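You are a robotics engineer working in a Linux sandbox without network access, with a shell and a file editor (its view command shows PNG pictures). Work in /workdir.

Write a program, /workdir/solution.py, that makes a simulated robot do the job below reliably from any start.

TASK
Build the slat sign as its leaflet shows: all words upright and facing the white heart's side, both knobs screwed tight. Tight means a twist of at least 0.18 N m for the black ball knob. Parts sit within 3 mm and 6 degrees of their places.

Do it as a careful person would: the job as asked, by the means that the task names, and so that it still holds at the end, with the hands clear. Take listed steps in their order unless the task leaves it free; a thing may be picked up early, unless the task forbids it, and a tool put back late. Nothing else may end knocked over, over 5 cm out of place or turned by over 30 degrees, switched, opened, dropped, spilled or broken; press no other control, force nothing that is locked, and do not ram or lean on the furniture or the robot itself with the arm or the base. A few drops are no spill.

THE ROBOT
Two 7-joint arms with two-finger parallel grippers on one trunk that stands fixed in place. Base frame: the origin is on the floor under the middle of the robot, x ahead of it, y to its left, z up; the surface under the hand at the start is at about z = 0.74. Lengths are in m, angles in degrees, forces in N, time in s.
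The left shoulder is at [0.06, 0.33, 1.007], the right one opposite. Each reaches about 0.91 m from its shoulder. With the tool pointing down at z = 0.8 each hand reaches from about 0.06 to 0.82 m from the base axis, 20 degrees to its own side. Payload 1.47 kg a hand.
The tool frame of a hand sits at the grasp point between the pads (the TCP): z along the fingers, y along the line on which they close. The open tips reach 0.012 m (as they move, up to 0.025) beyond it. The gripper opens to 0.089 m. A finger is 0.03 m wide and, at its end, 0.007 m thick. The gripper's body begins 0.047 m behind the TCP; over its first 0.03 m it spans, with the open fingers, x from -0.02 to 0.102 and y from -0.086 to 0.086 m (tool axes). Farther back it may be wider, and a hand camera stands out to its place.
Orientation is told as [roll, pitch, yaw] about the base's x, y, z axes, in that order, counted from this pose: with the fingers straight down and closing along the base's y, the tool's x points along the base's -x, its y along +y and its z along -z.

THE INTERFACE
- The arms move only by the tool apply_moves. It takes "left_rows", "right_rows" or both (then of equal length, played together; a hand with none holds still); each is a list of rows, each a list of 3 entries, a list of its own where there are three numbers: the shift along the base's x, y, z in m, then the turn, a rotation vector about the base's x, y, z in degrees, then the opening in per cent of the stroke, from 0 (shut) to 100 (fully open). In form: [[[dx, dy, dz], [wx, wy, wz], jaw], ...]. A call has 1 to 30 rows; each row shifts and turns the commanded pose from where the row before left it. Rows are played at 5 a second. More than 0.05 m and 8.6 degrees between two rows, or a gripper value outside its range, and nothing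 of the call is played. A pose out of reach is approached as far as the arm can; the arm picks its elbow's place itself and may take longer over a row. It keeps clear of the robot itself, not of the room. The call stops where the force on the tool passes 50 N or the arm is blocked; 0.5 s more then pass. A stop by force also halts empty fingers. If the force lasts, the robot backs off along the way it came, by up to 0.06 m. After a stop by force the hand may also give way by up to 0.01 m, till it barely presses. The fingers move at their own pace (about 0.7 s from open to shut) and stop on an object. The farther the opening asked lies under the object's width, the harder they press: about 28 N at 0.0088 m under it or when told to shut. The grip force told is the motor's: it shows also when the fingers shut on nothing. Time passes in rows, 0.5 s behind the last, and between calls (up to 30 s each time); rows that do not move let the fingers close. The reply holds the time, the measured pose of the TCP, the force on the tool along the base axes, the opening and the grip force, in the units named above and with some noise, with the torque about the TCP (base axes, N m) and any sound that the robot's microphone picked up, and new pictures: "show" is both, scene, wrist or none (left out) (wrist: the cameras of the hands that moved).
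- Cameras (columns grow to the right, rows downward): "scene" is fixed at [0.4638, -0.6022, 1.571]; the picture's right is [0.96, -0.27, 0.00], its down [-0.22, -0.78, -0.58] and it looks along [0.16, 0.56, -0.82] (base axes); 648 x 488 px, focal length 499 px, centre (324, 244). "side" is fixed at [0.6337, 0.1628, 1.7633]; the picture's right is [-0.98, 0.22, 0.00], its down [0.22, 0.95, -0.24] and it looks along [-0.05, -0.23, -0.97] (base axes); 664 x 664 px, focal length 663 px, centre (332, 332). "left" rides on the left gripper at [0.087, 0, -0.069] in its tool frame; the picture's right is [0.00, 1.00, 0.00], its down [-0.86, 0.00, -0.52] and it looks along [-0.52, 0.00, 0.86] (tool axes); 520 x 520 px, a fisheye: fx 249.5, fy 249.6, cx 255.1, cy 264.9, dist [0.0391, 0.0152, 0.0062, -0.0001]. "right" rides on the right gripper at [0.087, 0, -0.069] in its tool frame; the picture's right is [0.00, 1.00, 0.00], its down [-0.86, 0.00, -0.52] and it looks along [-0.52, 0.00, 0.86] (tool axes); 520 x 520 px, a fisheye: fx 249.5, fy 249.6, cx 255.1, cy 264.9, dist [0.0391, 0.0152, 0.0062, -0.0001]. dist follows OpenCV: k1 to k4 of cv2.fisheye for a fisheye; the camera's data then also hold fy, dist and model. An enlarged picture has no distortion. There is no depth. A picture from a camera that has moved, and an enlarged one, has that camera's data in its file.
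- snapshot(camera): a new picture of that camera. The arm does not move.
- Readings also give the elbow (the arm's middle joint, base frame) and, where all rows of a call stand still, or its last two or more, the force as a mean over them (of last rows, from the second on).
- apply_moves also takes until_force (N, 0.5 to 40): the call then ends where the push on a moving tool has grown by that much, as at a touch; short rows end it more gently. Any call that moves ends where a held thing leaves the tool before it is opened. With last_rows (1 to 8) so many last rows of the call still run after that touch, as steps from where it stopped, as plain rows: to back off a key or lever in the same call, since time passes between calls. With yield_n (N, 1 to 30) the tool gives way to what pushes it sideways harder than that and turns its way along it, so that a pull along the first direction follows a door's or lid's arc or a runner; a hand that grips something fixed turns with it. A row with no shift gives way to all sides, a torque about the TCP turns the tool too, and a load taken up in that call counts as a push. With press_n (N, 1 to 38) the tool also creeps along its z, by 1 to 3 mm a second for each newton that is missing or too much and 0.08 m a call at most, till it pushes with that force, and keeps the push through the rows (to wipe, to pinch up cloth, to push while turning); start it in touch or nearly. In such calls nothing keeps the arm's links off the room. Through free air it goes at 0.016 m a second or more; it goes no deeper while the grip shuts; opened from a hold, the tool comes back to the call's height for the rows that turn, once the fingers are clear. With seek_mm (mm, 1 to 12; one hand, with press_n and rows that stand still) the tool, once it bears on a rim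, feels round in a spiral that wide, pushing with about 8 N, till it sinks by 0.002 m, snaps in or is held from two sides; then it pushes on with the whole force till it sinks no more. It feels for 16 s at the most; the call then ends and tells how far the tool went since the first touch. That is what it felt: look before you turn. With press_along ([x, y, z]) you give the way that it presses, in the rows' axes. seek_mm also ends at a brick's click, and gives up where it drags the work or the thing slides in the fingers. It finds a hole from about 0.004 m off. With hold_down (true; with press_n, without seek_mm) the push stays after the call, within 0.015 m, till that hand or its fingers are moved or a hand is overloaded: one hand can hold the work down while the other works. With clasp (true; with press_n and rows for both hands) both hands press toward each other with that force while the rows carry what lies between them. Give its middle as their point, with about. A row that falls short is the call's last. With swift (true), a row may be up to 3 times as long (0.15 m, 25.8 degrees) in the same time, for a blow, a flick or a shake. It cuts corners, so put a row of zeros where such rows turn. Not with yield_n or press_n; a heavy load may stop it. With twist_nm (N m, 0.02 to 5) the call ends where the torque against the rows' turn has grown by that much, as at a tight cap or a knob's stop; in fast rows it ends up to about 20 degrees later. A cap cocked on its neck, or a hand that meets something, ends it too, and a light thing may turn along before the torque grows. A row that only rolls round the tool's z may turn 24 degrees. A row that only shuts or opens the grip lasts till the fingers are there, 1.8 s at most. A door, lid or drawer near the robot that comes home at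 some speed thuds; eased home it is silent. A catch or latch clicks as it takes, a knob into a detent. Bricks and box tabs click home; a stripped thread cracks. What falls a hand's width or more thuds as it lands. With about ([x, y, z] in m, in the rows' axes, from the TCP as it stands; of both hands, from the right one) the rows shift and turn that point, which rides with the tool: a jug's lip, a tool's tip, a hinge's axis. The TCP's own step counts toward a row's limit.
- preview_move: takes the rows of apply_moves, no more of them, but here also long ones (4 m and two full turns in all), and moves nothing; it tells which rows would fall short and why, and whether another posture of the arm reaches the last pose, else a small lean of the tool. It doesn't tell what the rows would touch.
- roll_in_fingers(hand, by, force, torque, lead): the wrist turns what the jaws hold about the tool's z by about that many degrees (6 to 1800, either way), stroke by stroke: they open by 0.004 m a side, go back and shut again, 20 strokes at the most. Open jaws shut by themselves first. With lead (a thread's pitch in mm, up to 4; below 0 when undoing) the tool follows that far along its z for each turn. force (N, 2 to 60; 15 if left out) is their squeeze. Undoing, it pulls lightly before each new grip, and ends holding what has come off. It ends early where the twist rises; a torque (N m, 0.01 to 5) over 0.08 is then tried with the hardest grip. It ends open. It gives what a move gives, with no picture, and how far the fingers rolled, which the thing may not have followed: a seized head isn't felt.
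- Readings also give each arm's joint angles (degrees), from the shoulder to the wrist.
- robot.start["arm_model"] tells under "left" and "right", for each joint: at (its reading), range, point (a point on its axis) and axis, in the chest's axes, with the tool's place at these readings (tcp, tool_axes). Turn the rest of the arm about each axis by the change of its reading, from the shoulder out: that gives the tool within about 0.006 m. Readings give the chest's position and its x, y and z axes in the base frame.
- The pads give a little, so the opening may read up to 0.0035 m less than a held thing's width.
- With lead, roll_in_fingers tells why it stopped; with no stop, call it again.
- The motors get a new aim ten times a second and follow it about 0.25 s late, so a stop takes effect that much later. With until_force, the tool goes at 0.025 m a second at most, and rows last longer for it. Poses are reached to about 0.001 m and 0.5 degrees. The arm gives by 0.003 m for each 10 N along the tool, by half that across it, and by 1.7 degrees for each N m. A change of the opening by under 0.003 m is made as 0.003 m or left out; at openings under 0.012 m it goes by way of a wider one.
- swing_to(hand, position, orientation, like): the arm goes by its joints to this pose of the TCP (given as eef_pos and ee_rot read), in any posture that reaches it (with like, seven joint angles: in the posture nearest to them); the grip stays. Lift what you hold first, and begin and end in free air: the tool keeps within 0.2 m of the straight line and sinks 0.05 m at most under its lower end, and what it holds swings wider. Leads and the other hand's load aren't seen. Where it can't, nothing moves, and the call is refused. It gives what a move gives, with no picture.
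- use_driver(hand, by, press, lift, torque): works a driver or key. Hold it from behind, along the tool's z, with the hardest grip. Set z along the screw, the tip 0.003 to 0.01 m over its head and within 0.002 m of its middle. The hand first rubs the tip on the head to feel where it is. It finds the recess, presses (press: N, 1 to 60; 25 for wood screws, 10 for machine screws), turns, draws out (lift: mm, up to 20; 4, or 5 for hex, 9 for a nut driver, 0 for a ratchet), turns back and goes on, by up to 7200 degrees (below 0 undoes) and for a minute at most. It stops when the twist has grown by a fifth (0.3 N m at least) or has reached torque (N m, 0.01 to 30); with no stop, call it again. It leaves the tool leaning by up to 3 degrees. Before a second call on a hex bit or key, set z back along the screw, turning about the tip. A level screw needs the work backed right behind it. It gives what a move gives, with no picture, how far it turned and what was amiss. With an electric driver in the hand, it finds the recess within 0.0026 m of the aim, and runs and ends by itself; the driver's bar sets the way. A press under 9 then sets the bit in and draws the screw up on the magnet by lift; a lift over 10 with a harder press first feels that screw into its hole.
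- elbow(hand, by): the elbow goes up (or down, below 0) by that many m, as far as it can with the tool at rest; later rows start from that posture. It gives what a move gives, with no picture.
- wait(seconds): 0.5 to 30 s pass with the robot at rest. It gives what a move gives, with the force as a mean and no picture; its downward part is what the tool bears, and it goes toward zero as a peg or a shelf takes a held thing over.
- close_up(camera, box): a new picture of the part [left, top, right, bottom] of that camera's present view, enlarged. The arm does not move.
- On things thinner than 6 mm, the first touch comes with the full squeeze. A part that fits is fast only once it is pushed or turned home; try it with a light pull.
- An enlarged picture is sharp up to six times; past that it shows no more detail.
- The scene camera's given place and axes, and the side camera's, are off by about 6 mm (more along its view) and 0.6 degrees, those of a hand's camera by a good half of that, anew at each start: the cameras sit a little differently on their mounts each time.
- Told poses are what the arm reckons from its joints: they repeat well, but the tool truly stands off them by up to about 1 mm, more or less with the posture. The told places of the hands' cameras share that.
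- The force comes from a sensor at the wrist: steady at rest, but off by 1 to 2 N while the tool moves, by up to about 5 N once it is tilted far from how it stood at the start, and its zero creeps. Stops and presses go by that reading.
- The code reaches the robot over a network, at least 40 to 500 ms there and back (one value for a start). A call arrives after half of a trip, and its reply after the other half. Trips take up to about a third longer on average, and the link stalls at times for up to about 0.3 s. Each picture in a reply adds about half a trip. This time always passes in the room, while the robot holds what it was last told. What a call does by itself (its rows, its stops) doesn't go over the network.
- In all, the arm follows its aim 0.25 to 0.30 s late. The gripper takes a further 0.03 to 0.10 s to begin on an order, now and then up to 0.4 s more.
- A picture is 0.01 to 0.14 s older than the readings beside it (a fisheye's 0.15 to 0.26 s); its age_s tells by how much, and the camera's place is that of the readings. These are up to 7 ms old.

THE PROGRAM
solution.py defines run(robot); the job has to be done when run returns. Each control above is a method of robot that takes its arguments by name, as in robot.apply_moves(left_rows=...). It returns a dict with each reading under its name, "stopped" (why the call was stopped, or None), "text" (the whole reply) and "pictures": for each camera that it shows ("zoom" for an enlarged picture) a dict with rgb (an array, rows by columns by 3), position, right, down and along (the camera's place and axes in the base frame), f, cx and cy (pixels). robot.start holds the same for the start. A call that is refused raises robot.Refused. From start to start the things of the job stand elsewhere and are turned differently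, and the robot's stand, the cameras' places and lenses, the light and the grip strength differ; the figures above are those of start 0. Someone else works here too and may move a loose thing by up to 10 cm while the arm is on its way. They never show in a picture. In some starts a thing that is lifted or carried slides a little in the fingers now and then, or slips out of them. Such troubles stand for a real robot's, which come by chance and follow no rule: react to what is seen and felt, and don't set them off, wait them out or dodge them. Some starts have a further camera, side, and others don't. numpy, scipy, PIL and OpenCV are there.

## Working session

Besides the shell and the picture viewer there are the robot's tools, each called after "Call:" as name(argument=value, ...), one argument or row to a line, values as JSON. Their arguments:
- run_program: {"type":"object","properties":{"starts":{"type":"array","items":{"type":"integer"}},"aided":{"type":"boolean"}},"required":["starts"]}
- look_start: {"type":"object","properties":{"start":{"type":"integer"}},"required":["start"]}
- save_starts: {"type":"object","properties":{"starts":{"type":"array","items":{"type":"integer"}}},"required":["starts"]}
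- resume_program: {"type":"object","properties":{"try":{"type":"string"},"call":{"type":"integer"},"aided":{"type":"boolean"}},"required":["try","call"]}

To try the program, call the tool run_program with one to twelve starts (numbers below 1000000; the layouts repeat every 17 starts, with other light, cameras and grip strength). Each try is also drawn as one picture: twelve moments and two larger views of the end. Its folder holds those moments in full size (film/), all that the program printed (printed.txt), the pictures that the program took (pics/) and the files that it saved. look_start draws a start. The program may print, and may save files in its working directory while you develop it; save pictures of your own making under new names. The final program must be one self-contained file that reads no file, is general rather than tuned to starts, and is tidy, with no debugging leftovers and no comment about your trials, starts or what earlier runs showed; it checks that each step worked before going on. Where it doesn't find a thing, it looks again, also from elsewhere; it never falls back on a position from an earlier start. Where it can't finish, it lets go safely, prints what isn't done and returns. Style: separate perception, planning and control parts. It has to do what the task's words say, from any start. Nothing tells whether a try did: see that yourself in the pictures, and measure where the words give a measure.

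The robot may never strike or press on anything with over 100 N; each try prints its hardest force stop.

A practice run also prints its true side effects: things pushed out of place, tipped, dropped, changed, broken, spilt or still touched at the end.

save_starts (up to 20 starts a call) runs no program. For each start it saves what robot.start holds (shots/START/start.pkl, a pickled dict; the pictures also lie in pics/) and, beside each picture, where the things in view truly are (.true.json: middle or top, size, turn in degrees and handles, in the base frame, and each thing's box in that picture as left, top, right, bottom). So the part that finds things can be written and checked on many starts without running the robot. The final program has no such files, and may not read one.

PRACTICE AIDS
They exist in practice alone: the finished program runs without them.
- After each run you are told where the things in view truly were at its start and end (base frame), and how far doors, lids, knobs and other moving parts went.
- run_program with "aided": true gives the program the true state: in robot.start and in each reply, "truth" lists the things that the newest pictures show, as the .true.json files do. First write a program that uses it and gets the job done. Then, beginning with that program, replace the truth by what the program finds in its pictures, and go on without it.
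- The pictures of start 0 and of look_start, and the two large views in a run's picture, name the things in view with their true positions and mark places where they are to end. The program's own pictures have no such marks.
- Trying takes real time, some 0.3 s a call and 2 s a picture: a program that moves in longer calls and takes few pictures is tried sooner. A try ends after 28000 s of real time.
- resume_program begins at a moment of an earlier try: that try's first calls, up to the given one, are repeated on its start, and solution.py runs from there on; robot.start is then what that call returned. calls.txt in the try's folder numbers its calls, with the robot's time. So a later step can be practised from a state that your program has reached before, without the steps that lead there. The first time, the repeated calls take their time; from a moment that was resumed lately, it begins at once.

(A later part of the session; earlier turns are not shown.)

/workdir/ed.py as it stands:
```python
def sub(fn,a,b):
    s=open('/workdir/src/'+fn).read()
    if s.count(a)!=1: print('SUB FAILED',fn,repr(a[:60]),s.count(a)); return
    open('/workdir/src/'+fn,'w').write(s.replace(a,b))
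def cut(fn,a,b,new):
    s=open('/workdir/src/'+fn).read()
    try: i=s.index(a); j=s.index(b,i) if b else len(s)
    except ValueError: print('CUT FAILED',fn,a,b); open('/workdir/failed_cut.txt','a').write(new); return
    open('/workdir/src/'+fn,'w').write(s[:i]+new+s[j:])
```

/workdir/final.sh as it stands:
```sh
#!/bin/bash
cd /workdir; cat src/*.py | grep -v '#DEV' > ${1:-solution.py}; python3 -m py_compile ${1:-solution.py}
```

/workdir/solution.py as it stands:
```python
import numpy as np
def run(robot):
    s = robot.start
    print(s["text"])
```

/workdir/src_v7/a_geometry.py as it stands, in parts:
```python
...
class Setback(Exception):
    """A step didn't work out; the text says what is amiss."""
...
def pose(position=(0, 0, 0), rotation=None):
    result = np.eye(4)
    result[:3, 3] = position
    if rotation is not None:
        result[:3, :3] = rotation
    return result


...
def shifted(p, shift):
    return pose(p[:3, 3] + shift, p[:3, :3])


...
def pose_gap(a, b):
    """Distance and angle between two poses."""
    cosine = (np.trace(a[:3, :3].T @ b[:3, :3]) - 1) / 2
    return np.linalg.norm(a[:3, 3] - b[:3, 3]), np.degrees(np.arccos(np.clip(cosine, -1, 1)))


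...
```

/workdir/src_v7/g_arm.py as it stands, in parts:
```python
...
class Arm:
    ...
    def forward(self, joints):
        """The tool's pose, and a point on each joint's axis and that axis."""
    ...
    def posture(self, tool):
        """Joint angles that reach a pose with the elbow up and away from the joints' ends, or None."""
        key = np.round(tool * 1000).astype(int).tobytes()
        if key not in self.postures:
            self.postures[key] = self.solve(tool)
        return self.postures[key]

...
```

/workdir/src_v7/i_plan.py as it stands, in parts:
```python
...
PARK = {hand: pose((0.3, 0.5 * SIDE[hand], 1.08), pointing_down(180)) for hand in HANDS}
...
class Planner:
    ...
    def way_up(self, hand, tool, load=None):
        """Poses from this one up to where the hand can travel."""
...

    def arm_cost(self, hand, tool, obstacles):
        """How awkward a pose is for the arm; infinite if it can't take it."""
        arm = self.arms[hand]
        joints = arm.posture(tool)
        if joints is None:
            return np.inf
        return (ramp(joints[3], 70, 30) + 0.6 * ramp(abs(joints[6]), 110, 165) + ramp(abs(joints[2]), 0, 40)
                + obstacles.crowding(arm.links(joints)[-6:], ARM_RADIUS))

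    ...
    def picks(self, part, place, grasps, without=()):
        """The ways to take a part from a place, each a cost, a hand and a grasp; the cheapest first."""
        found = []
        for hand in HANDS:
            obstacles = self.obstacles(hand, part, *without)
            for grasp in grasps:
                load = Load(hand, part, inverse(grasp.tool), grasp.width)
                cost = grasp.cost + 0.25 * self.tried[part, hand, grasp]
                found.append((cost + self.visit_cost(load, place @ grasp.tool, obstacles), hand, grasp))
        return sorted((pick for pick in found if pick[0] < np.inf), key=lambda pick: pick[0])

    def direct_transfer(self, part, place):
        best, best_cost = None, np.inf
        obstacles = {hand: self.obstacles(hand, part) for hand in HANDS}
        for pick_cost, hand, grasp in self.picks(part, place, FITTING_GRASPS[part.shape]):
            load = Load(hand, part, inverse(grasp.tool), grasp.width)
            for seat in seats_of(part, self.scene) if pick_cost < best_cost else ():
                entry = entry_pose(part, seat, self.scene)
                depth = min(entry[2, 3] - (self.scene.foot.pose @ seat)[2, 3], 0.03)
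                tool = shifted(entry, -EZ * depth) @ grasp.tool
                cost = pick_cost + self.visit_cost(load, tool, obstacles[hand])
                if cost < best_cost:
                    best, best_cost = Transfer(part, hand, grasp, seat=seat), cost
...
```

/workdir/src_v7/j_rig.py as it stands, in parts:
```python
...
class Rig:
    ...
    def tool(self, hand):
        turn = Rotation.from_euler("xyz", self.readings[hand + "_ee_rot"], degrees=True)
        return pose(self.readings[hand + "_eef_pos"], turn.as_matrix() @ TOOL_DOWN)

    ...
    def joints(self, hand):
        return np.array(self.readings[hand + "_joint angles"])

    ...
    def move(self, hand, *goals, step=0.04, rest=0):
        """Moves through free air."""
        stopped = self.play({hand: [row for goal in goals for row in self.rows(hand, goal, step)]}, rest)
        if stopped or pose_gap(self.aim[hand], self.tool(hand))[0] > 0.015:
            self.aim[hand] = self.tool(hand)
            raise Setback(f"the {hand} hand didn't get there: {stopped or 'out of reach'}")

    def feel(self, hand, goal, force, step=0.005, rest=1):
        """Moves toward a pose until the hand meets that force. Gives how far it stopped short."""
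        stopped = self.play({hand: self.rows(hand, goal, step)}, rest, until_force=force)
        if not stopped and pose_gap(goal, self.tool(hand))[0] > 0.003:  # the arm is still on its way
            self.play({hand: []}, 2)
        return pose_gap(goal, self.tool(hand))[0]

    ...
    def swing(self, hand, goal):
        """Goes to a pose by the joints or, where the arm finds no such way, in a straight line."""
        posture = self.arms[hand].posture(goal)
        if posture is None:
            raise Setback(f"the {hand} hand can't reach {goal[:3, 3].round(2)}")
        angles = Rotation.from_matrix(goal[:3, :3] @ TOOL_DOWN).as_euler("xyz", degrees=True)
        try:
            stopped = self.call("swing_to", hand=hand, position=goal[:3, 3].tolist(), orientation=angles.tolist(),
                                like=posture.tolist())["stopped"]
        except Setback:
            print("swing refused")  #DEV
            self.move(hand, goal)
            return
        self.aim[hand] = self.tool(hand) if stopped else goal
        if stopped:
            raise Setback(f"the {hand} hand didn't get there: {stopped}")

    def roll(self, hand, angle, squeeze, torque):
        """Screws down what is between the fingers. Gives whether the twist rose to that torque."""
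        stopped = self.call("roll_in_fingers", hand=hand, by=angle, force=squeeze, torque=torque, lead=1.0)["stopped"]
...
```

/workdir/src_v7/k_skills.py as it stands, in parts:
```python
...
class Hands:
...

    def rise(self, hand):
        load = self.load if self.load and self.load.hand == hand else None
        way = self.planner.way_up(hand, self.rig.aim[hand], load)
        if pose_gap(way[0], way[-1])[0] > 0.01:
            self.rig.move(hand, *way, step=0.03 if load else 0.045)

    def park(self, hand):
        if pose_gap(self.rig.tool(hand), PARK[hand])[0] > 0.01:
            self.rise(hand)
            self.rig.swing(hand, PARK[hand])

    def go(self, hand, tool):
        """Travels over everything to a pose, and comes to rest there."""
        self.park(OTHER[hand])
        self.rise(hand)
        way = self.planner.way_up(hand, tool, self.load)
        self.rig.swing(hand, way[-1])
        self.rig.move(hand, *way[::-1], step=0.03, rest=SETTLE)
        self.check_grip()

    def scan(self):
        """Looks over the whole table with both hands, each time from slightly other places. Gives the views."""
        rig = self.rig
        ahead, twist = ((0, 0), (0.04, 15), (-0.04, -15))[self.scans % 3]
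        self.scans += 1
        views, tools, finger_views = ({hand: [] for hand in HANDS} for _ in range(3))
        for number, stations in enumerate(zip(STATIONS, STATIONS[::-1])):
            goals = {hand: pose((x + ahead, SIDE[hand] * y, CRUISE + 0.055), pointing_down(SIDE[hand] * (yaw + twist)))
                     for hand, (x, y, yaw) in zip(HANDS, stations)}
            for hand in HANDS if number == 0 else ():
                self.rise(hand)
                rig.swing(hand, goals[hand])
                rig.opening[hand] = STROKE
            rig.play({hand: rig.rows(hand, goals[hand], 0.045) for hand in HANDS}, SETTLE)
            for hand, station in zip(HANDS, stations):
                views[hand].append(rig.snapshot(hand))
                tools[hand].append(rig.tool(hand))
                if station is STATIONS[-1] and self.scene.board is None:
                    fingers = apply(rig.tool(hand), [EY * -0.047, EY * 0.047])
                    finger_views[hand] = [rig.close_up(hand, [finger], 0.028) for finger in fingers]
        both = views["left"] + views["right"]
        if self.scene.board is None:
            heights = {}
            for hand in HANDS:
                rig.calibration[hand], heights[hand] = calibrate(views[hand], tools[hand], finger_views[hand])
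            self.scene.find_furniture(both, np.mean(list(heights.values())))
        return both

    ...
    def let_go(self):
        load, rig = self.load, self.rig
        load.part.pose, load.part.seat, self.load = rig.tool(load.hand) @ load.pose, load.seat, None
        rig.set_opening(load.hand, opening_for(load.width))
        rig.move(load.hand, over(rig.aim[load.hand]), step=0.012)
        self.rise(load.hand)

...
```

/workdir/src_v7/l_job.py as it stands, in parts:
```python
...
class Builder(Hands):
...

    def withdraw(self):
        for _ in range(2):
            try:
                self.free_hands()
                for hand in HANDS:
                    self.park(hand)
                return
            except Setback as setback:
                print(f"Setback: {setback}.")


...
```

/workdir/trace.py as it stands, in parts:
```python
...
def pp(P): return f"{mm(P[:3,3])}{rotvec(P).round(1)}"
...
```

```bash
cd /workdir && cat > x14.py <<'EOF'

def run(robot):
    rig = Rig(robot)
    arm = rig.arms["right"]
    rig.opening["right"] = 0.0
    def tp(p, e): return pose(p, Rotation.from_euler("xyz", e, degrees=True).as_matrix() @ TOOL_DOWN)
    goal = tp([0.51, 0.07, 1.045], [-35, 0, 90])
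    q0, q1 = rig.joints("right"), arm.posture(goal)
    print(q0, q1)
    for s in np.linspace(0, 1, 9):
        t = arm.forward(q0 + s * (q1 - q0))[0]
        print(round(s, 2), t[:3, 3].round(3), t[:3, 2].round(2))
    def sw(g, like):
        a = Rotation.from_matrix(g[:3, :3] @ TOOL_DOWN).as_euler("xyz", degrees=True)
        kw = {} if like is None else {"like": list(map(float, like))}
        try:
            r = robot.swing_to(hand="right", position=g[:3, 3].tolist(), orientation=a.tolist(), **kw)
            print("ok", r["right_joint angles"], r["right_eef_pos"], r["stopped"]); return True
        except robot.Refused as e:
            print("refused:", e); return False
    sw(goal, q1) or sw(goal, None)
EOF
./final.sh /tmp/c.py && cat /tmp/c.py x14.py > solution.py; grep -l "swing refused" runs/*/out.txt | wc -l; grep -c "swing refused" runs/*/out.txt | grep -v ":0"; grep -h "out of reach\|can't reach" runs/*/out.txt runs/03[78]*/printed.txt | sort | uniq -c; cat trace.py
```

```text
5
runs/021_start115/out.txt:1
runs/023_start132/out.txt:2
runs/031_start1084/out.txt:1
runs/036_start1084/out.txt:1
runs/036_start1118/out.txt:3
      1 Not done: the right hand didn't get there: out of reach
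      1 Setback: the left hand can't reach [ 0.66 -0.08  1.11].
      1 Setback: the left hand didn't get there: out of reach.
     12 Setback: the right hand didn't get there: out of reach.
      1 the right hand didn't get there: out of reach; looking again
import sys,pickle,time
np.set_printoptions(suppress=True,linewidth=200,legacy='1.25')
TR={'n':0,'truth':None,'t0':time.time()}
def mm(v): return np.round(np.asarray(v)*1000,1)
def pp(P): return f"{mm(P[:3,3])}{rotvec(P).round(1)}"
def trace_call(rig,name,a,r):
    TR['n']+=1; TR['truth']=r.get('truth')
    if name in('snapshot','close_up','preview_move'): return
    hs=[a['hand']] if 'hand' in a else [h for h in HANDS if h+'_rows' in a]
    opt={k:v for k,v in a.items() if k not in('hand','left_rows','right_rows','position','orientation','like')}
    extra=' '.join(l for l in r['text'].split('\n') if not l.startswith(('left','right','chest','time','truth','stopped')))[:300]
    for h in hs:
        print(f"   #{TR['n']} t{r['time']:.0f} {name[:5]} {h[0]} {opt or ''} {mm(r[h+'_eef_pos'])} {r[h+'_ee_rot']} F{r[h+'_wrist_force']} M{r[h+'_moment'][2]} w{r[h+'_grip_width']*1000:.1f} {('STOP '+str(r['stopped'])) if r['stopped'] else ''} {extra}")
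def trace_view(rig,hand,view,picture):
    p={k:v for k,v in picture.items() if k!='rgb'}; c=rig.calibration[hand]
    p.update(jpg=cv2.imencode('.png',view.rgb)[1],cam=hand,cal=(c.mount,c.shift,c.offset,c.gains),opening=view.opening,arm=view.arm_points,n=TR['n'],truth=TR['truth'])
    view.n=TR['n']
    with open('views.pkl','ab') as f: pickle.dump(p,f)
def trace_fit(what,part,fit):
    if fit.pose is None: print(' ',what,part.name,'NONE'); return
    c=apply(fit.pose,(part.shape.corners.min(0)+part.shape.corners.max(0))/2)
    key=part.name if part.shape is SLAT else part.shape.kind
    T=[t for t in TR['truth'] or [] if key in t['name']]; e=''
    if T:
        t=min(T,key=lambda t:np.linalg.norm(t['centre']-c)); e=f"| err {mm(c-t['centre'])} yaw {t['yaw']} tilt {t['tilt']}"
    ch='' if part.pose is None else 'ch %.1fmm %.1fdeg'%tuple(np.multiply(pose_gap(part.pose,fit.pose),(1000,1)))
    print(f"  {what} #{TR['n']} {part.name} {mm(c)} y{heading(fit.pose[:3,0]):.1f} T{angle_between(fit.pose[:3,2],EZ):.1f} {ch} o{fit.outline:.2f} d{fit.detail:.2f} f{fit.fill:.2f} {e}")
    if TR['n']:
        with open('fits.pkl','ab') as f: pickle.dump((TR['n'],what,part.name,part.pose,fit.pose),f)
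```

Call:
resume_program(
  try="038_start166",
  call=535,
)

```text
start 166: the program ran to its end; ended at 1065 s after 3 calls; force stops 0; side effects: none; picture: runs/041_start166/film.png
truly, at the start (base frame, m): sign foot middle [0.628, -0.072, 0.771], turned -16.0 degrees; grooved post middle [0.598, 0.062, 0.826], turned -54.0 degrees; grooved post middle [0.543, -0.344, 0.826], turned 159.0 degrees; brown slat middle [0.55, 0.123, 0.765], turned 95.0 degrees; green slat middle [0.716, 0.139, 0.765], turned 106.0 degrees; white slat middle [0.488, 0.301, 0.765], turned -85.0 degrees; black slat middle [0.369, 0.269, 0.748], turned -70.0 degrees; top rail middle [0.45, -0.21, 0.756], turned -88.0 degrees; black ball knob middle [0.63, -0.207, 0.764], turned 73.0 degrees; black ball knob middle [0.628, -0.28, 0.764], turned 177.0 degrees; blue project board middle [0.565, -0.02, 0.749], turned -90.0 degrees
truly, at the end (base frame, m): sign foot middle [0.568, -0.052, 0.771], turned -16.0 degrees; grooved post middle [0.66, -0.078, 0.848], turned 164.0 degrees; grooved post middle [0.477, -0.025, 0.848], turned -16.0 degrees; brown slat middle [0.569, -0.052, 0.787], turned -16.0 degrees; green slat middle [0.569, -0.052, 0.819], turned -16.0 degrees; white slat middle [0.569, -0.052, 0.851], turned -16.0 degrees; black slat middle [0.67, 0.011, 0.753], turned 147.0 degrees; top rail middle [0.45, -0.21, 0.756], turned -88.0 degrees; black ball knob middle [0.63, -0.207, 0.764], turned 73.0 degrees; black ball knob middle [0.628, -0.28, 0.764], turned 177.0 degrees; blue project board middle [0.565, -0.02, 0.749], turned -90.0 degrees; slat sign leaflet middle [0.865, -0.02, 0.873], turned -90.0 degrees
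[ 62.4  -7.3   2.8 122.8 -63.1  55.2 -81.3] [ 4.90746067e+01  7.34317167e+00 -9.10129429e-03  1.05188676e+02
 -3.52861996e+01  4.86063189e+01  1.58441306e+02]
0.0 [0.403 0.073 1.075] [ 0.82  0.01 -0.58]
0.12 [0.415 0.073 1.07 ] [ 0.79 -0.   -0.62]
0.25 [0.427 0.073 1.065] [ 0.76 -0.01 -0.65]
0.38 [0.44  0.073 1.061] [ 0.72 -0.02 -0.69]
0.5 [0.453 0.073 1.057] [ 0.69 -0.03 -0.72]
0.62 [0.467 0.073 1.053] [ 0.66 -0.02 -0.75]
0.75 [0.481 0.072 1.05 ] [ 0.63 -0.02 -0.78]
0.88 [0.495 0.071 1.047] [ 0.6  -0.01 -0.8 ]
1.0 [0.51  0.07  1.045] [ 0.57  0.   -0.82]
ok [50.9, 7.5, -1.9, 105.0, -34.9, 48.5, 158.4] [0.5102, 0.0704, 1.0451] None
```

```bash
cd /workdir && cat ed.py && python3 - <<'EOF'
from ed import *
sub('src/j_rig.py','''        """Goes to a pose by the joints or, where the arm finds no such way, in a straight line."""''','''        """Goes to a pose by the joints. Gives whether the arm found such a way."""''')
sub('src/j_rig.py','''        except Setback:
            print("swing refused")  #DEV
            self.move(hand, goal)
            return
''','''        except Setback:
            print("swing refused", sys.exc_info()[1], self.joints(hand), posture.round(), pp(goal))  #DEV
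            return False
''')
sub('src/j_rig.py','''            raise Setback(f"the {hand} hand didn't get there: {stopped}")

    def roll''','''            raise Setback(f"the {hand} hand didn't get there: {stopped}")
        return True

    def roll''')
sub('src/i_plan.py','''    def arm_cost(self''','''    def way_round(self, hand, joints, goal, load=None):
        """Travelling poses from these joint angles to a goal, in which the tool turns as a swing would turn it."""
        arm = self.arms[hand]
        tools = [arm.forward(stage)[0] for stage in np.linspace(joints, arm.posture(goal), 10)]
        positions = np.linspace(tools[0][:3, 3], goal[:3, 3], 10)
        stages = [pose(position, tool[:3, :3]) for position, tool in zip(positions, tools)]
        return [self.way_up(hand, stage, load)[-1] for stage in stages[1:-1]] + [goal]

    def arm_cost(self''')
sub('src/k_skills.py','''    def rise(self, hand):
        load = self.load if self.load and self.load.hand == hand else None
        way = self.planner.way_up(hand, self.rig.aim[hand], load)
        if pose_gap(way[0], way[-1])[0] > 0.01:
            self.rig.move(hand, *way, step=0.03 if load else 0.045)
''','''    def load_in(self, hand):
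        return self.load if self.load and self.load.hand == hand else None

    def rise(self, hand):
        way = self.planner.way_up(hand, self.rig.aim[hand], self.load_in(hand))
        if pose_gap(way[0], way[-1])[0] > 0.01:
            self.rig.move(hand, *way, step=0.03 if self.load_in(hand) else 0.045)

    def travel(self, hand, goal):
        """Goes from one pose high over the table to another: in a swing or, where the arm has none, by stages."""
        if not self.rig.swing(hand, goal):
            self.rig.move(hand, *self.planner.way_round(hand, self.rig.joints(hand), goal, self.load_in(hand)))
''')
sub('src/k_skills.py','self.rig.swing(hand, PARK[hand])','self.travel(hand, PARK[hand])')
sub('src/k_skills.py','self.rig.swing(hand, way[-1])','self.travel(hand, way[-1])')
sub('src/k_skills.py','rig.swing(hand, goals[hand])','self.travel(hand, goals[hand])')
sub('src/k_skills.py','''        for hand in HANDS:
            self.rise(hand)

''','''        for hand in HANDS:
            self.rise(hand)

    def lower_and_let_go(self):
        """Leaves what is still held on whatever is under it."""
        if self.load:
            self.rig.feel(self.load.hand, shifted(self.rig.aim[self.load.hand], -EZ * 0.4), force=5)
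            self.let_go()

    def withdraw(self):
        """Ends with both hands empty and clear of the work, whichever of the steps there go wrong."""
        parkings = [functools.partial(self.park, hand) for hand in HANDS]
        for step in [self.free_hands, self.free_hands, self.lower_and_let_go] + 2 * parkings:
            try:
                step()
            except Setback as setback:
                print(f"Setback: {setback}.")

''')
cut('src/l_job.py','''
    def withdraw(self):''','''

def run(robot):''','')
EOF
tail -32 src/l_job.py; tail -40 src/k_skills.py; ./mk.sh; cat s.py
```

```text
def sub(fn,a,b):
    s=open('/workdir/src/'+fn).read()
    if s.count(a)!=1: print('SUB FAILED',fn,repr(a[:60]),s.count(a)); return
    open('/workdir/src/'+fn,'w').write(s.replace(a,b))
def cut(fn,a,b,new):
    s=open('/workdir/src/'+fn).read()
    try: i=s.index(a); j=s.index(b,i) if b else len(s)
    except ValueError: print('CUT FAILED',fn,a,b); open('/workdir/failed_cut.txt','a').write(new); return
    open('/workdir/src/'+fn,'w').write(s[:i]+new+s[j:])
        return False

    def build(self):
        """Builds the sign in the leaflet's order. Gives the parts that aren't in place."""
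        scene = self.scene
        order = [scene.foot, *scene.posts, *scene.slats, scene.rail, *scene.knobs]
        while order and self.persist(self.place_foot if order[0] is scene.foot else self.build_in, order[0]):
            order.pop(0)
        return order

    def withdraw(self):
        for _ in range(2):
            try:
                self.free_hands()
                for hand in HANDS:
                    self.park(hand)
                return
            except Setback as setback:
                print(f"Setback: {setback}.")


def run(robot):
    sys.stdout = open("out.txt", "w", buffering=1)  #DEV
    builder = Builder(robot)
    missing = builder.build()
    builder.withdraw()
    if missing:
        print("The sign isn't finished. Not in place: " + ", ".join(part.name for part in missing) + ".")
    elif len(builder.tight) < 2:
        print("The sign is built, but the fingers slip before both knobs are tight.")
    else:
        print("The sign is built and both knobs are tight.")
        view = self.rig.close_up(load.hand, apply(self.rig.tool(load.hand) @ load.pose, part.shape.corners))
        fit = fit_load(load, view, margin)
        if fit is None:
            trace_fit("held", replace(part, pose=view.tool @ load.pose), Fit(view.tool @ load.pose))  #DEV
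            raise Setback(f"the {part.name} isn't in the fingers as it should be")
        trace_fit("held", replace(part, pose=view.tool @ load.pose), fit); print("      in hand", pp(inverse(load.pose) @ inverse(view.tool) @ fit.pose))  #DEV
        load.pose = inverse(view.tool) @ fit.pose

    def let_go(self):
        load, rig = self.load, self.rig
        load.part.pose, load.part.seat, self.load = rig.tool(load.hand) @ load.pose, load.seat, None
        rig.set_opening(load.hand, opening_for(load.width))
        rig.move(load.hand, over(rig.aim[load.hand]), step=0.012)
        self.rise(load.hand)

    def set_down(self, place, measure=True):
        load, rig = self.load, self.rig
        load.seat = None
        self.go(load.hand, shifted(place, EZ * 0.04) @ inverse(load.pose))
        if measure:
            self.measure_load()
            rig.settle(load.hand, shifted(place, EZ * 0.006) @ inverse(load.pose), place[:3, 3])
        rig.feel(load.hand, shifted(place, -EZ * 0.008) @ inverse(load.pose), force=3 if measure else 7, step=0.001)
        self.let_go()

    def free_hands(self):
        """Puts away what is held, and lifts both hands clear."""
        load = self.load
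        if load:
            self.rig.play({load.hand: []}, SETTLE)
            width = self.rig.width(load.hand)
            if width < 0.003 or self.rig.opening[load.hand]:
                self.let_go()
            else:
                load.width = width
                self.set_down(self.planner.place_for(load), measure=False)
        for hand in HANDS:
            self.rise(hand)


import re,sys,numpy as np,glob
# compact anomaly summary of runs
def show(d):
    print('#####',d.split('/')[-1]); cur=''
    try: L=open(d+'/out.txt').read().split('\n')
    except FileNotFoundError: return
    for l in L:
        if l.startswith(('   #','      home')):
            if 'STOP' in l and 'changed by as much' not in l and 'twist at the wrist' not in l: print(l[:40],l[l.index('STOP'):][:150])
            continue
        m=re.search(r'(\w+) #\d+ (.*?) \[.* y(\S+) T(\S+) .*o(\S+) d(\S+) f(\S+) (?:\| err \[(.*)\] yaw (\S+) tilt (\S+))?',l)
        if m:
            w,n,y,T,o,d_,f,e,ty,tt=m.groups()
            e=np.abs(np.array(e.split(),float)+(0,0,2)).max() if e else 0
            if e>(5 if w=='found' else 3) or float(o)<0.62 or float(f)<0.62: print(re.sub(r'\s+',' ',l)[:150])
        elif l.startswith('=='): print(l.split(' t ')[0][3:].replace(' ','')[:9]+'@'+l.split()[-3].split('.')[0],end=' ')
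        elif l.startswith('   tap'): print(l.split()[-1],end=' ')
        elif l.startswith('   shows'):
            if sum(eval(l[8:]))<25: print(l)
        elif l.startswith('   seated'):
            a=l.split()
            if abs(float(a[-3]))>2 or float(a[-2])>4 or (a[-1]!='False' and float(a[-1])<0.6): print(l)
        elif l.startswith('word'):
            if max(map(float,re.findall(r'[\d.]+',l)))<0.65: print(l)
        elif l.startswith(('calib','post var','knob var','      in hand','      grip','   keys','      evid')) or not l: pass
        else: print(l[:200])
for a in sys.argv[1:]:
    for d in sorted(glob.glob(f'/workdir/runs/{a}'),key=lambda s:int(s.split('start')[-1])): show(d)Traceback (most recent call last):
  File "<stdin>", line 2, in <module>
  File "/workdir/ed.py", line 2, in sub
    s=open('/workdir/src/'+fn).read()
      ~~~~^^^^^^^^^^^^^^^^^^^^
FileNotFoundError: [Errno 2] No such file or directory: '/workdir/src/src/j_rig.py'
```

```bash
cd /workdir && python3 - <<'EOF'
from ed import *
sub('j_rig.py','''        """Goes to a pose by the joints or, where the arm finds no such way, in a straight line."""''','''        """Goes to a pose by the joints. Gives whether the arm found such a way."""''')
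sub('j_rig.py','''        except Setback:
            print("swing refused")  #DEV
            self.move(hand, goal)
            return
''','''        except Setback:
            print("swing refused", sys.exc_info()[1], self.joints(hand), posture.round(), pp(goal))  #DEV
            return False
''')
sub('j_rig.py','''            raise Setback(f"the {hand} hand didn't get there: {stopped}")

    def roll''','''            raise Setback(f"the {hand} hand didn't get there: {stopped}")
        return True

    def roll''')
sub('i_plan.py','''    def arm_cost(self''','''    def way_round(self, hand, joints, goal, load=None):
        """Travelling poses from these joint angles to a goal, in which the tool turns as a swing would turn it."""
        arm = self.arms[hand]
        tools = [arm.forward(stage)[0] for stage in np.linspace(joints, arm.posture(goal), 10)]
        positions = np.linspace(tools[0][:3, 3], goal[:3, 3], 10)
        stages = [pose(position, tool[:3, :3]) for position, tool in zip(positions, tools)]
        return [self.way_up(hand, stage, load)[-1] for stage in stages[1:-1]] + [goal]

    def arm_cost(self''')
sub('k_skills.py','''    def rise(self, hand):
        load = self.load if self.load and self.load.hand == hand else None
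        way = self.planner.way_up(hand, self.rig.aim[hand], load)
        if pose_gap(way[0], way[-1])[0] > 0.01:
            self.rig.move(hand, *way, step=0.03 if load else 0.045)
''','''    def load_in(self, hand):
        return self.load if self.load and self.load.hand == hand else None

    def rise(self, hand):
        way = self.planner.way_up(hand, self.rig.aim[hand], self.load_in(hand))
        if pose_gap(way[0], way[-1])[0] > 0.01:
            self.rig.move(hand, *way, step=0.03 if self.load_in(hand) else 0.045)

    def travel(self, hand, goal):
        """Goes from one pose high over the table to another: in a swing or, where the arm has none, by stages."""
        if not self.rig.swing(hand, goal):
            self.rig.move(hand, *self.planner.way_round(hand, self.rig.joints(hand), goal, self.load_in(hand)))
''')
sub('k_skills.py','self.rig.swing(hand, PARK[hand])','self.travel(hand, PARK[hand])')
sub('k_skills.py','self.rig.swing(hand, way[-1])','self.travel(hand, way[-1])')
sub('k_skills.py',' rig.swing(hand, goals[hand])',' self.travel(hand, goals[hand])')
sub('k_skills.py','''        for hand in HANDS:
            self.rise(hand)

''','''        for hand in HANDS:
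            self.rise(hand)

    def lower_and_let_go(self):
        """Leaves what is still held on whatever is under it."""
        if self.load:
            self.rig.feel(self.load.hand, shifted(self.rig.aim[self.load.hand], -EZ * 0.4), force=5)
            self.let_go()

    def withdraw(self):
        """Ends with both hands empty and clear of the work, whichever of the steps there go wrong."""
        parkings = [functools.partial(self.park, hand) for hand in HANDS]
        for step in [self.free_hands, self.free_hands, self.lower_and_let_go] + 2 * parkings:
            try:
                step()
            except Setback as setback:
                print(f"Setback: {setback}.")

''')
cut('l_job.py','''
    def withdraw(self):''','''


def run(robot):''','')
EOF
tail -24 src/l_job.py; ./mk.sh; diff <(cat src_v7/*.py) <(cat src/*.py) | head -120
```

```text
                print(f"Setback: {setback}.")
        return False

    def build(self):
        """Builds the sign in the leaflet's order. Gives the parts that aren't in place."""
        scene = self.scene
        order = [scene.foot, *scene.posts, *scene.slats, scene.rail, *scene.knobs]
        while order and self.persist(self.place_foot if order[0] is scene.foot else self.build_in, order[0]):
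            order.pop(0)
        return order



def run(robot):
    sys.stdout = open("out.txt", "w", buffering=1)  #DEV
    builder = Builder(robot)
    missing = builder.build()
    builder.withdraw()
    if missing:
        print("The sign isn't finished. Not in place: " + ", ".join(part.name for part in missing) + ".")
    elif len(builder.tight) < 2:
        print("The sign is built, but the fingers slip before both knobs are tight.")
    else:
        print("The sign is built and both knobs are tight.")
1422a1423,1430
>     def way_round(self, hand, joints, goal, load=None):
>         """Travelling poses from these joint angles to a goal, in which the tool turns as a swing would turn it."""
>         arm = self.arms[hand]
>         tools = [arm.forward(stage)[0] for stage in np.linspace(joints, arm.posture(goal), 10)]
>         positions = np.linspace(tools[0][:3, 3], goal[:3, 3], 10)
>         stages = [pose(position, tool[:3, :3]) for position, tool in zip(positions, tools)]
>         return [self.way_up(hand, stage, load)[-1] for stage in stages[1:-1]] + [goal]
> 
1685c1693
<         """Goes to a pose by the joints or, where the arm finds no such way, in a straight line."""
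---
>         """Goes to a pose by the joints. Gives whether the arm found such a way."""
1694,1696c1702,1703
<             print("swing refused")  #DEV
<             self.move(hand, goal)
<             return
---
>             print("swing refused", sys.exc_info()[1], self.joints(hand), posture.round(), pp(goal))  #DEV
>             return False
1699a1707
>         return True
1746a1755,1757
>     def load_in(self, hand):
>         return self.load if self.load and self.load.hand == hand else None
> 
1748,1749c1759
<         load = self.load if self.load and self.load.hand == hand else None
<         way = self.planner.way_up(hand, self.rig.aim[hand], load)
---
>         way = self.planner.way_up(hand, self.rig.aim[hand], self.load_in(hand))
1751c1761,1766
<             self.rig.move(hand, *way, step=0.03 if load else 0.045)
---
>             self.rig.move(hand, *way, step=0.03 if self.load_in(hand) else 0.045)
> 
>     def travel(self, hand, goal):
>         """Goes from one pose high over the table to another: in a swing or, where the arm has none, by stages."""
>         if not self.rig.swing(hand, goal):
>             self.rig.move(hand, *self.planner.way_round(hand, self.rig.joints(hand), goal, self.load_in(hand)))
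1756c1771
<             self.rig.swing(hand, PARK[hand])
---
>             self.travel(hand, PARK[hand])
1763c1778
<         self.rig.swing(hand, way[-1])
---
>         self.travel(hand, way[-1])
1778c1793
<                 rig.swing(hand, goals[hand])
---
>                 self.travel(hand, goals[hand])
1908a1924,1938
>     def lower_and_let_go(self):
>         """Leaves what is still held on whatever is under it."""
>         if self.load:
>             self.rig.feel(self.load.hand, shifted(self.rig.aim[self.load.hand], -EZ * 0.4), force=5)
>             self.let_go()
> 
>     def withdraw(self):
>         """Ends with both hands empty and clear of the work, whichever of the steps there go wrong."""
>         parkings = [functools.partial(self.park, hand) for hand in HANDS]
>         for step in [self.free_hands, self.free_hands, self.lower_and_let_go] + 2 * parkings:
>             try:
>                 step()
>             except Setback as setback:
>                 print(f"Setback: {setback}.")
> 
2132,2140d2161
<     def withdraw(self):
<         for _ in range(2):
<             try:
<                 self.free_hands()
<                 for hand in HANDS:
<                     self.park(hand)
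<                 return
<             except Setback as setback:
<                 print(f"Setback: {setback}.")
```

```bash
cd /workdir && python3 - <<'EOF'
from ed import *
sub('l_job.py','''        return order



def run''','''        return order


def run''')
EOF
./mk.sh
```

```text
(no output)
```

Call:
run_program(
  starts=[166,1118,132,115,1084,183,200,173,190],
)

```text
start 166: the program ran to its end; ended at 1458 s after 581 calls; force stops 0; side effects: none; picture: runs/042_start166/film.png
truly, at the start (base frame, m): sign foot middle [0.628, -0.072, 0.771], turned -16.0 degrees; grooved post middle [0.598, 0.062, 0.826], turned -54.0 degrees; grooved post middle [0.543, -0.344, 0.826], turned 159.0 degrees; brown slat middle [0.55, 0.123, 0.765], turned 95.0 degrees; green slat middle [0.716, 0.139, 0.765], turned 106.0 degrees; white slat middle [0.488, 0.301, 0.765], turned -85.0 degrees; black slat middle [0.369, 0.269, 0.748], turned -70.0 degrees; top rail middle [0.45, -0.21, 0.756], turned -88.0 degrees; black ball knob middle [0.63, -0.207, 0.764], turned 73.0 degrees; black ball knob middle [0.628, -0.28, 0.764], turned 177.0 degrees; blue project board middle [0.565, -0.02, 0.749], turned -90.0 degrees
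truly, at the end (base frame, m): sign foot middle [0.569, -0.052, 0.771], turned -14.0 degrees; grooved post middle [0.476, -0.029, 0.848], turned -17.0 degrees; grooved post middle [0.661, -0.074, 0.848], turned 163.0 degrees; brown slat middle [0.569, -0.052, 0.787], turned -13.0 degrees; green slat middle [0.569, -0.052, 0.819], turned -13.0 degrees; white slat middle [0.568, -0.052, 0.851], turned -13.0 degrees; black slat middle [0.568, -0.051, 0.883], turned -13.0 degrees; top rail middle [0.568, -0.051, 0.907], turned -13.0 degrees; black ball knob middle [0.661, -0.074, 0.929], turned 126.0 degrees; black ball knob middle [0.476, -0.029, 0.929], turned 48.0 degrees

start 1118: the program ran to its end; ended at 1674 s after 668 calls; force stops 0; side effects: none; picture: runs/042_start1118/film.png
truly, at the start (base frame, m): sign foot middle [0.628, -0.072, 0.771], turned -16.0 degrees; grooved post middle [0.598, 0.062, 0.826], turned -54.0 degrees; grooved post middle [0.543, -0.344, 0.826], turned 159.0 degrees; brown slat middle [0.55, 0.123, 0.765], turned 95.0 degrees; green slat middle [0.716, 0.139, 0.765], turned 106.0 degrees; white slat middle [0.488, 0.301, 0.765], turned -85.0 degrees; black slat middle [0.369, 0.269, 0.748], turned -70.0 degrees; top rail middle [0.45, -0.21, 0.756], turned -88.0 degrees; black ball knob middle [0.63, -0.207, 0.764], turned 73.0 degrees; black ball knob middle [0.628, -0.28, 0.764], turned 177.0 degrees; blue project board middle [0.565, -0.02, 0.749], turned -90.0 degrees
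truly, at the end (base frame, m): sign foot middle [0.562, -0.041, 0.771], turned -14.0 degrees; grooved post middle [0.654, -0.064, 0.848], turned 163.0 degrees; grooved post middle [0.47, -0.018, 0.848], turned -17.0 degrees; brown slat middle [0.562, -0.041, 0.787], turned -14.0 degrees; green slat middle [0.562, -0.041, 0.819], turned -14.0 degrees; white slat middle [0.562, -0.041, 0.851], turned -14.0 degrees; black slat middle [0.562, -0.041, 0.883], turned -14.0 degrees; top rail middle [0.561, -0.041, 0.907], turned -14.0 degrees; black ball knob middle [0.47, -0.018, 0.929], turned 126.0 degrees; black ball knob middle [0.654, -0.064, 0.929], turned -129.0 degrees

start 132: the program ran to its end; ended at 1524 s after 583 calls; force stops 0; side effects: none; picture: runs/042_start132/film.png
truly, at the start (base frame, m): sign foot middle [0.628, -0.072, 0.771], turned -16.0 degrees; grooved post middle [0.598, 0.062, 0.826], turned -54.0 degrees; grooved post middle [0.543, -0.344, 0.826], turned 159.0 degrees; brown slat middle [0.55, 0.123, 0.765], turned 95.0 degrees; green slat middle [0.716, 0.139, 0.765], turned 106.0 degrees; white slat middle [0.488, 0.301, 0.765], turned -85.0 degrees; black slat middle [0.369, 0.269, 0.748], turned -70.0 degrees; top rail middle [0.45, -0.21, 0.756], turned -88.0 degrees; black ball knob middle [0.63, -0.207, 0.764], turned 73.0 degrees; black ball knob middle [0.628, -0.28, 0.764], turned 177.0 degrees; blue project board middle [0.565, -0.02, 0.749], turned -90.0 degrees
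truly, at the end (base frame, m): sign foot middle [0.569, -0.052, 0.771], turned -17.0 degrees; grooved post middle [0.66, -0.079, 0.848], turned 161.0 degrees; grooved post middle [0.478, -0.024, 0.848], turned -20.0 degrees; brown slat middle [0.569, -0.052, 0.787], turned -16.0 degrees; green slat middle [0.569, -0.052, 0.819], turned -16.0 degrees; white slat middle [0.569, -0.052, 0.851], turned -16.0 degrees; black slat middle [0.569, -0.052, 0.883], turned -16.0 degrees; top rail middle [0.568, -0.051, 0.907], turned -17.0 degrees; black ball knob middle [0.66, -0.079, 0.929], turned 126.0 degrees; black ball knob middle [0.478, -0.024, 0.929], turned -132.0 degrees

start 115: the program ran to its end; ended at 1396 s after 521 calls; force stops 0; side effects: none; picture: runs/042_start115/film.png
truly, at the start (base frame, m): sign foot middle [0.628, -0.072, 0.771], turned -16.0 degrees; grooved post middle [0.598, 0.062, 0.826], turned -54.0 degrees; grooved post middle [0.543, -0.344, 0.826], turned 159.0 degrees; brown slat middle [0.55, 0.123, 0.765], turned 95.0 degrees; green slat middle [0.716, 0.139, 0.765], turned 106.0 degrees; white slat middle [0.488, 0.301, 0.765], turned -85.0 degrees; black slat middle [0.369, 0.269, 0.748], turned -70.0 degrees; top rail middle [0.45, -0.21, 0.756], turned -88.0 degrees; black ball knob middle [0.63, -0.207, 0.764], turned 73.0 degrees; black ball knob middle [0.628, -0.28, 0.764], turned 177.0 degrees; blue project board middle [0.565, -0.02, 0.749], turned -90.0 degrees
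truly, at the end (base frame, m): sign foot middle [0.57, -0.051, 0.771], turned -17.0 degrees; grooved post middle [0.479, -0.023, 0.848], turned -19.0 degrees; grooved post middle [0.661, -0.078, 0.848], turned 160.0 degrees; brown slat middle [0.57, -0.051, 0.787], turned -16.0 degrees; green slat middle [0.57, -0.051, 0.819], turned -16.0 degrees; white slat middle [0.57, -0.051, 0.851], turned -16.0 degrees; black slat middle [0.57, -0.051, 0.883], turned -16.0 degrees; top rail middle [0.57, -0.05, 0.907], turned -17.0 degrees; black ball knob middle [0.479, -0.023, 0.929], turned 125.0 degrees; black ball knob middle [0.661, -0.078, 0.929], turned -129.0 degrees

start 1084: the program ran to its end; ended at 1643 s after 552 calls; force stops 0; side effects: none; picture: runs/042_start1084/film.png
truly, at the start (base frame, m): sign foot middle [0.628, -0.072, 0.771], turned -16.0 degrees; grooved post middle [0.598, 0.062, 0.826], turned -54.0 degrees; grooved post middle [0.543, -0.344, 0.826], turned 159.0 degrees; brown slat middle [0.55, 0.123, 0.765], turned 95.0 degrees; green slat middle [0.716, 0.139, 0.765], turned 106.0 degrees; white slat middle [0.488, 0.301, 0.765], turned -85.0 degrees; black slat middle [0.369, 0.269, 0.748], turned -70.0 degrees; top rail middle [0.45, -0.21, 0.756], turned -88.0 degrees; black ball knob middle [0.63, -0.207, 0.764], turned 73.0 degrees; black ball knob middle [0.628, -0.28, 0.764], turned 177.0 degrees; blue project board middle [0.565, -0.02, 0.749], turned -90.0 degrees; slat sign leaflet middle [0.865, -0.02, 0.873], turned -90.0 degrees
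truly, at the end (base frame, m): sign foot middle [0.57, -0.053, 0.771], turned -17.0 degrees; grooved post middle [0.479, -0.025, 0.848], turned -20.0 degrees; grooved post middle [0.661, -0.08, 0.848], turned 160.0 degrees; brown slat middle [0.57, -0.053, 0.787], turned -16.0 degrees; green slat middle [0.57, -0.053, 0.819], turned -16.0 degrees; white slat middle [0.57, -0.053, 0.851], turned -16.0 degrees; black slat middle [0.57, -0.053, 0.883], turned -16.0 degrees; top rail middle [0.57, -0.052, 0.907], turned 163.0 degrees; black ball knob middle [0.479, -0.025, 0.929], turned 123.0 degrees; black ball knob middle [0.661, -0.08, 0.929], turned 50.0 degrees

start 183: the program ran to its end; ended at 1401 s after 520 calls; force stops 0; side effects: none; picture: runs/042_start183/film.png
truly, at the start (base frame, m): sign foot middle [0.628, -0.072, 0.771], turned -16.0 degrees; grooved post middle [0.598, 0.062, 0.826], turned -54.0 degrees; grooved post middle [0.543, -0.344, 0.826], turned 159.0 degrees; brown slat middle [0.55, 0.123, 0.765], turned 95.0 degrees; green slat middle [0.716, 0.139, 0.765], turned 106.0 degrees; white slat middle [0.488, 0.301, 0.765], turned -85.0 degrees; black slat middle [0.369, 0.269, 0.748], turned -70.0 degrees; top rail middle [0.45, -0.21, 0.756], turned -88.0 degrees; black ball knob middle [0.63, -0.207, 0.764], turned 73.0 degrees; black ball knob middle [0.628, -0.28, 0.764], turned 177.0 degrees; blue project board middle [0.565, -0.02, 0.749], turned -90.0 degrees
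truly, at the end (base frame, m): sign foot middle [0.571, -0.051, 0.771], turned -17.0 degrees; grooved post middle [0.662, -0.078, 0.848], turned 160.0 degrees; grooved post middle [0.48, -0.024, 0.848], turned -19.0 degrees; brown slat middle [0.571, -0.051, 0.787], turned -16.0 degrees; green slat middle [0.571, -0.051, 0.819], turned -16.0 degrees; white slat middle [0.571, -0.051, 0.851], turned -16.0 degrees; black slat middle [0.571, -0.051, 0.883], turned -16.0 degrees; top rail middle [0.57, -0.05, 0.907], turned -17.0 degrees; black ball knob middle [0.48, -0.024, 0.929], turned 125.0 degrees; black ball knob middle [0.662, -0.078, 0.929], turned -130.0 degrees

start 200: the program ran to its end; ended at 1449 s after 573 calls; force stops 0; side effects: none; picture: runs/042_start200/film.png
truly, at the start (base frame, m): sign foot middle [0.628, -0.072, 0.771], turned -16.0 degrees; grooved post middle [0.598, 0.062, 0.826], turned -54.0 degrees; grooved post middle [0.543, -0.344, 0.826], turned 159.0 degrees; brown slat middle [0.55, 0.123, 0.765], turned 95.0 degrees; green slat middle [0.716, 0.139, 0.765], turned 106.0 degrees; white slat middle [0.488, 0.301, 0.765], turned -85.0 degrees; black slat middle [0.369, 0.269, 0.748], turned -70.0 degrees; top rail middle [0.45, -0.21, 0.756], turned -88.0 degrees; black ball knob middle [0.63, -0.207, 0.764], turned 73.0 degrees; black ball knob middle [0.628, -0.28, 0.764], turned 177.0 degrees; blue project board middle [0.565, -0.02, 0.749], turned -90.0 degrees
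truly, at the end (base frame, m): sign foot middle [0.57, -0.05, 0.771], turned -17.0 degrees; grooved post middle [0.661, -0.078, 0.848], turned 160.0 degrees; grooved post middle [0.479, -0.022, 0.848], turned -20.0 degrees; brown slat middle [0.57, -0.05, 0.787], turned -17.0 degrees; green slat middle [0.57, -0.05, 0.819], turned -16.0 degrees; white slat middle [0.57, -0.05, 0.851], turned -16.0 degrees; black slat middle [0.57, -0.05, 0.883], turned -17.0 degrees; top rail middle [0.57, -0.05, 0.907], turned -17.0 degrees; black ball knob middle [0.661, -0.078, 0.929], turned 123.0 degrees; black ball knob middle [0.479, -0.022, 0.929], turned -132.0 degrees

start 173: the program ran to its end; ended at 1354 s after 517 calls; force stops 0; side effects: none; picture: runs/042_start173/film.png
truly, at the start (base frame, m): sign foot middle [0.627, -0.061, 0.771], turned -99.0 degrees; grooved post middle [0.667, -0.261, 0.826], turned -175.0 degrees; grooved post middle [0.678, -0.214, 0.826], turned 178.0 degrees; brown slat middle [0.495, 0.359, 0.765], turned -83.0 degrees; green slat middle [0.317, 0.107, 0.747], turned 107.0 degrees; white slat middle [0.41, 0.275, 0.765], turned -90.0 degrees; black slat middle [0.629, 0.329, 0.765], turned 110.0 degrees; top rail middle [0.4, -0.16, 0.756], turned -88.0 degrees; black ball knob middle [0.508, -0.329, 0.755], turned 162.0 degrees; black ball knob middle [0.569, -0.302, 0.764], turned 96.0 degrees; blue project board middle [0.515, 0.03, 0.749], turned -90.0 degrees; slat sign leaflet middle [0.815, 0.03, 0.873], turned -90.0 degrees
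truly, at the end (base frame, m): sign foot middle [0.602, -0.039, 0.771], turned -97.0 degrees; grooved post middle [0.615, 0.055, 0.848], turned -101.0 degrees; grooved post middle [0.59, -0.133, 0.848], turned 80.0 degrees; brown slat middle [0.602, -0.039, 0.787], turned -97.0 degrees; green slat middle [0.602, -0.039, 0.819], turned -97.0 degrees; white slat middle [0.602, -0.039, 0.851], turned -97.0 degrees; black slat middle [0.602, -0.039, 0.883], turned -97.0 degrees; top rail middle [0.601, -0.039, 0.907], turned -97.0 degrees; black ball knob middle [0.615, 0.055, 0.929], turned -48.0 degrees; black ball knob middle [0.59, -0.133, 0.929], turned 158.0 degrees

start 190: the program ran to its end; ended at 1361 s after 520 calls; force stops 0; side effects: none; picture: runs/042_start190/film.png
truly, at the start (base frame, m): sign foot middle [0.627, -0.061, 0.771], turned -99.0 degrees; grooved post middle [0.667, -0.261, 0.826], turned -175.0 degrees; grooved post middle [0.678, -0.214, 0.826], turned 178.0 degrees; brown slat middle [0.495, 0.359, 0.765], turned -83.0 degrees; green slat middle [0.317, 0.107, 0.747], turned 107.0 degrees; white slat middle [0.41, 0.275, 0.765], turned -90.0 degrees; black slat middle [0.629, 0.329, 0.765], turned 110.0 degrees; top rail middle [0.4, -0.16, 0.756], turned -88.0 degrees; black ball knob middle [0.508, -0.329, 0.755], turned 162.0 degrees; black ball knob middle [0.569, -0.302, 0.764], turned 96.0 degrees; blue project board middle [0.515, 0.03, 0.749], turned -90.0 degrees; slat sign leaflet middle [0.815, 0.03, 0.873], turned -90.0 degrees
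truly, at the end (base frame, m): sign foot middle [0.604, -0.05, 0.771], turned -99.0 degrees; grooved post middle [0.618, 0.044, 0.848], turned -102.0 degrees; grooved post middle [0.589, -0.144, 0.848], turned 78.0 degrees; brown slat middle [0.604, -0.05, 0.787], turned -99.0 degrees; green slat middle [0.604, -0.05, 0.819], turned -99.0 degrees; white slat middle [0.604, -0.05, 0.851], turned -99.0 degrees; black slat middle [0.604, -0.05, 0.883], turned -99.0 degrees; top rail middle [0.603, -0.051, 0.907], turned -99.0 degrees; black ball knob middle [0.618, 0.044, 0.929], turned -49.0 degrees; black ball knob middle [0.589, -0.144, 0.929], turned 157.0 degrees
```

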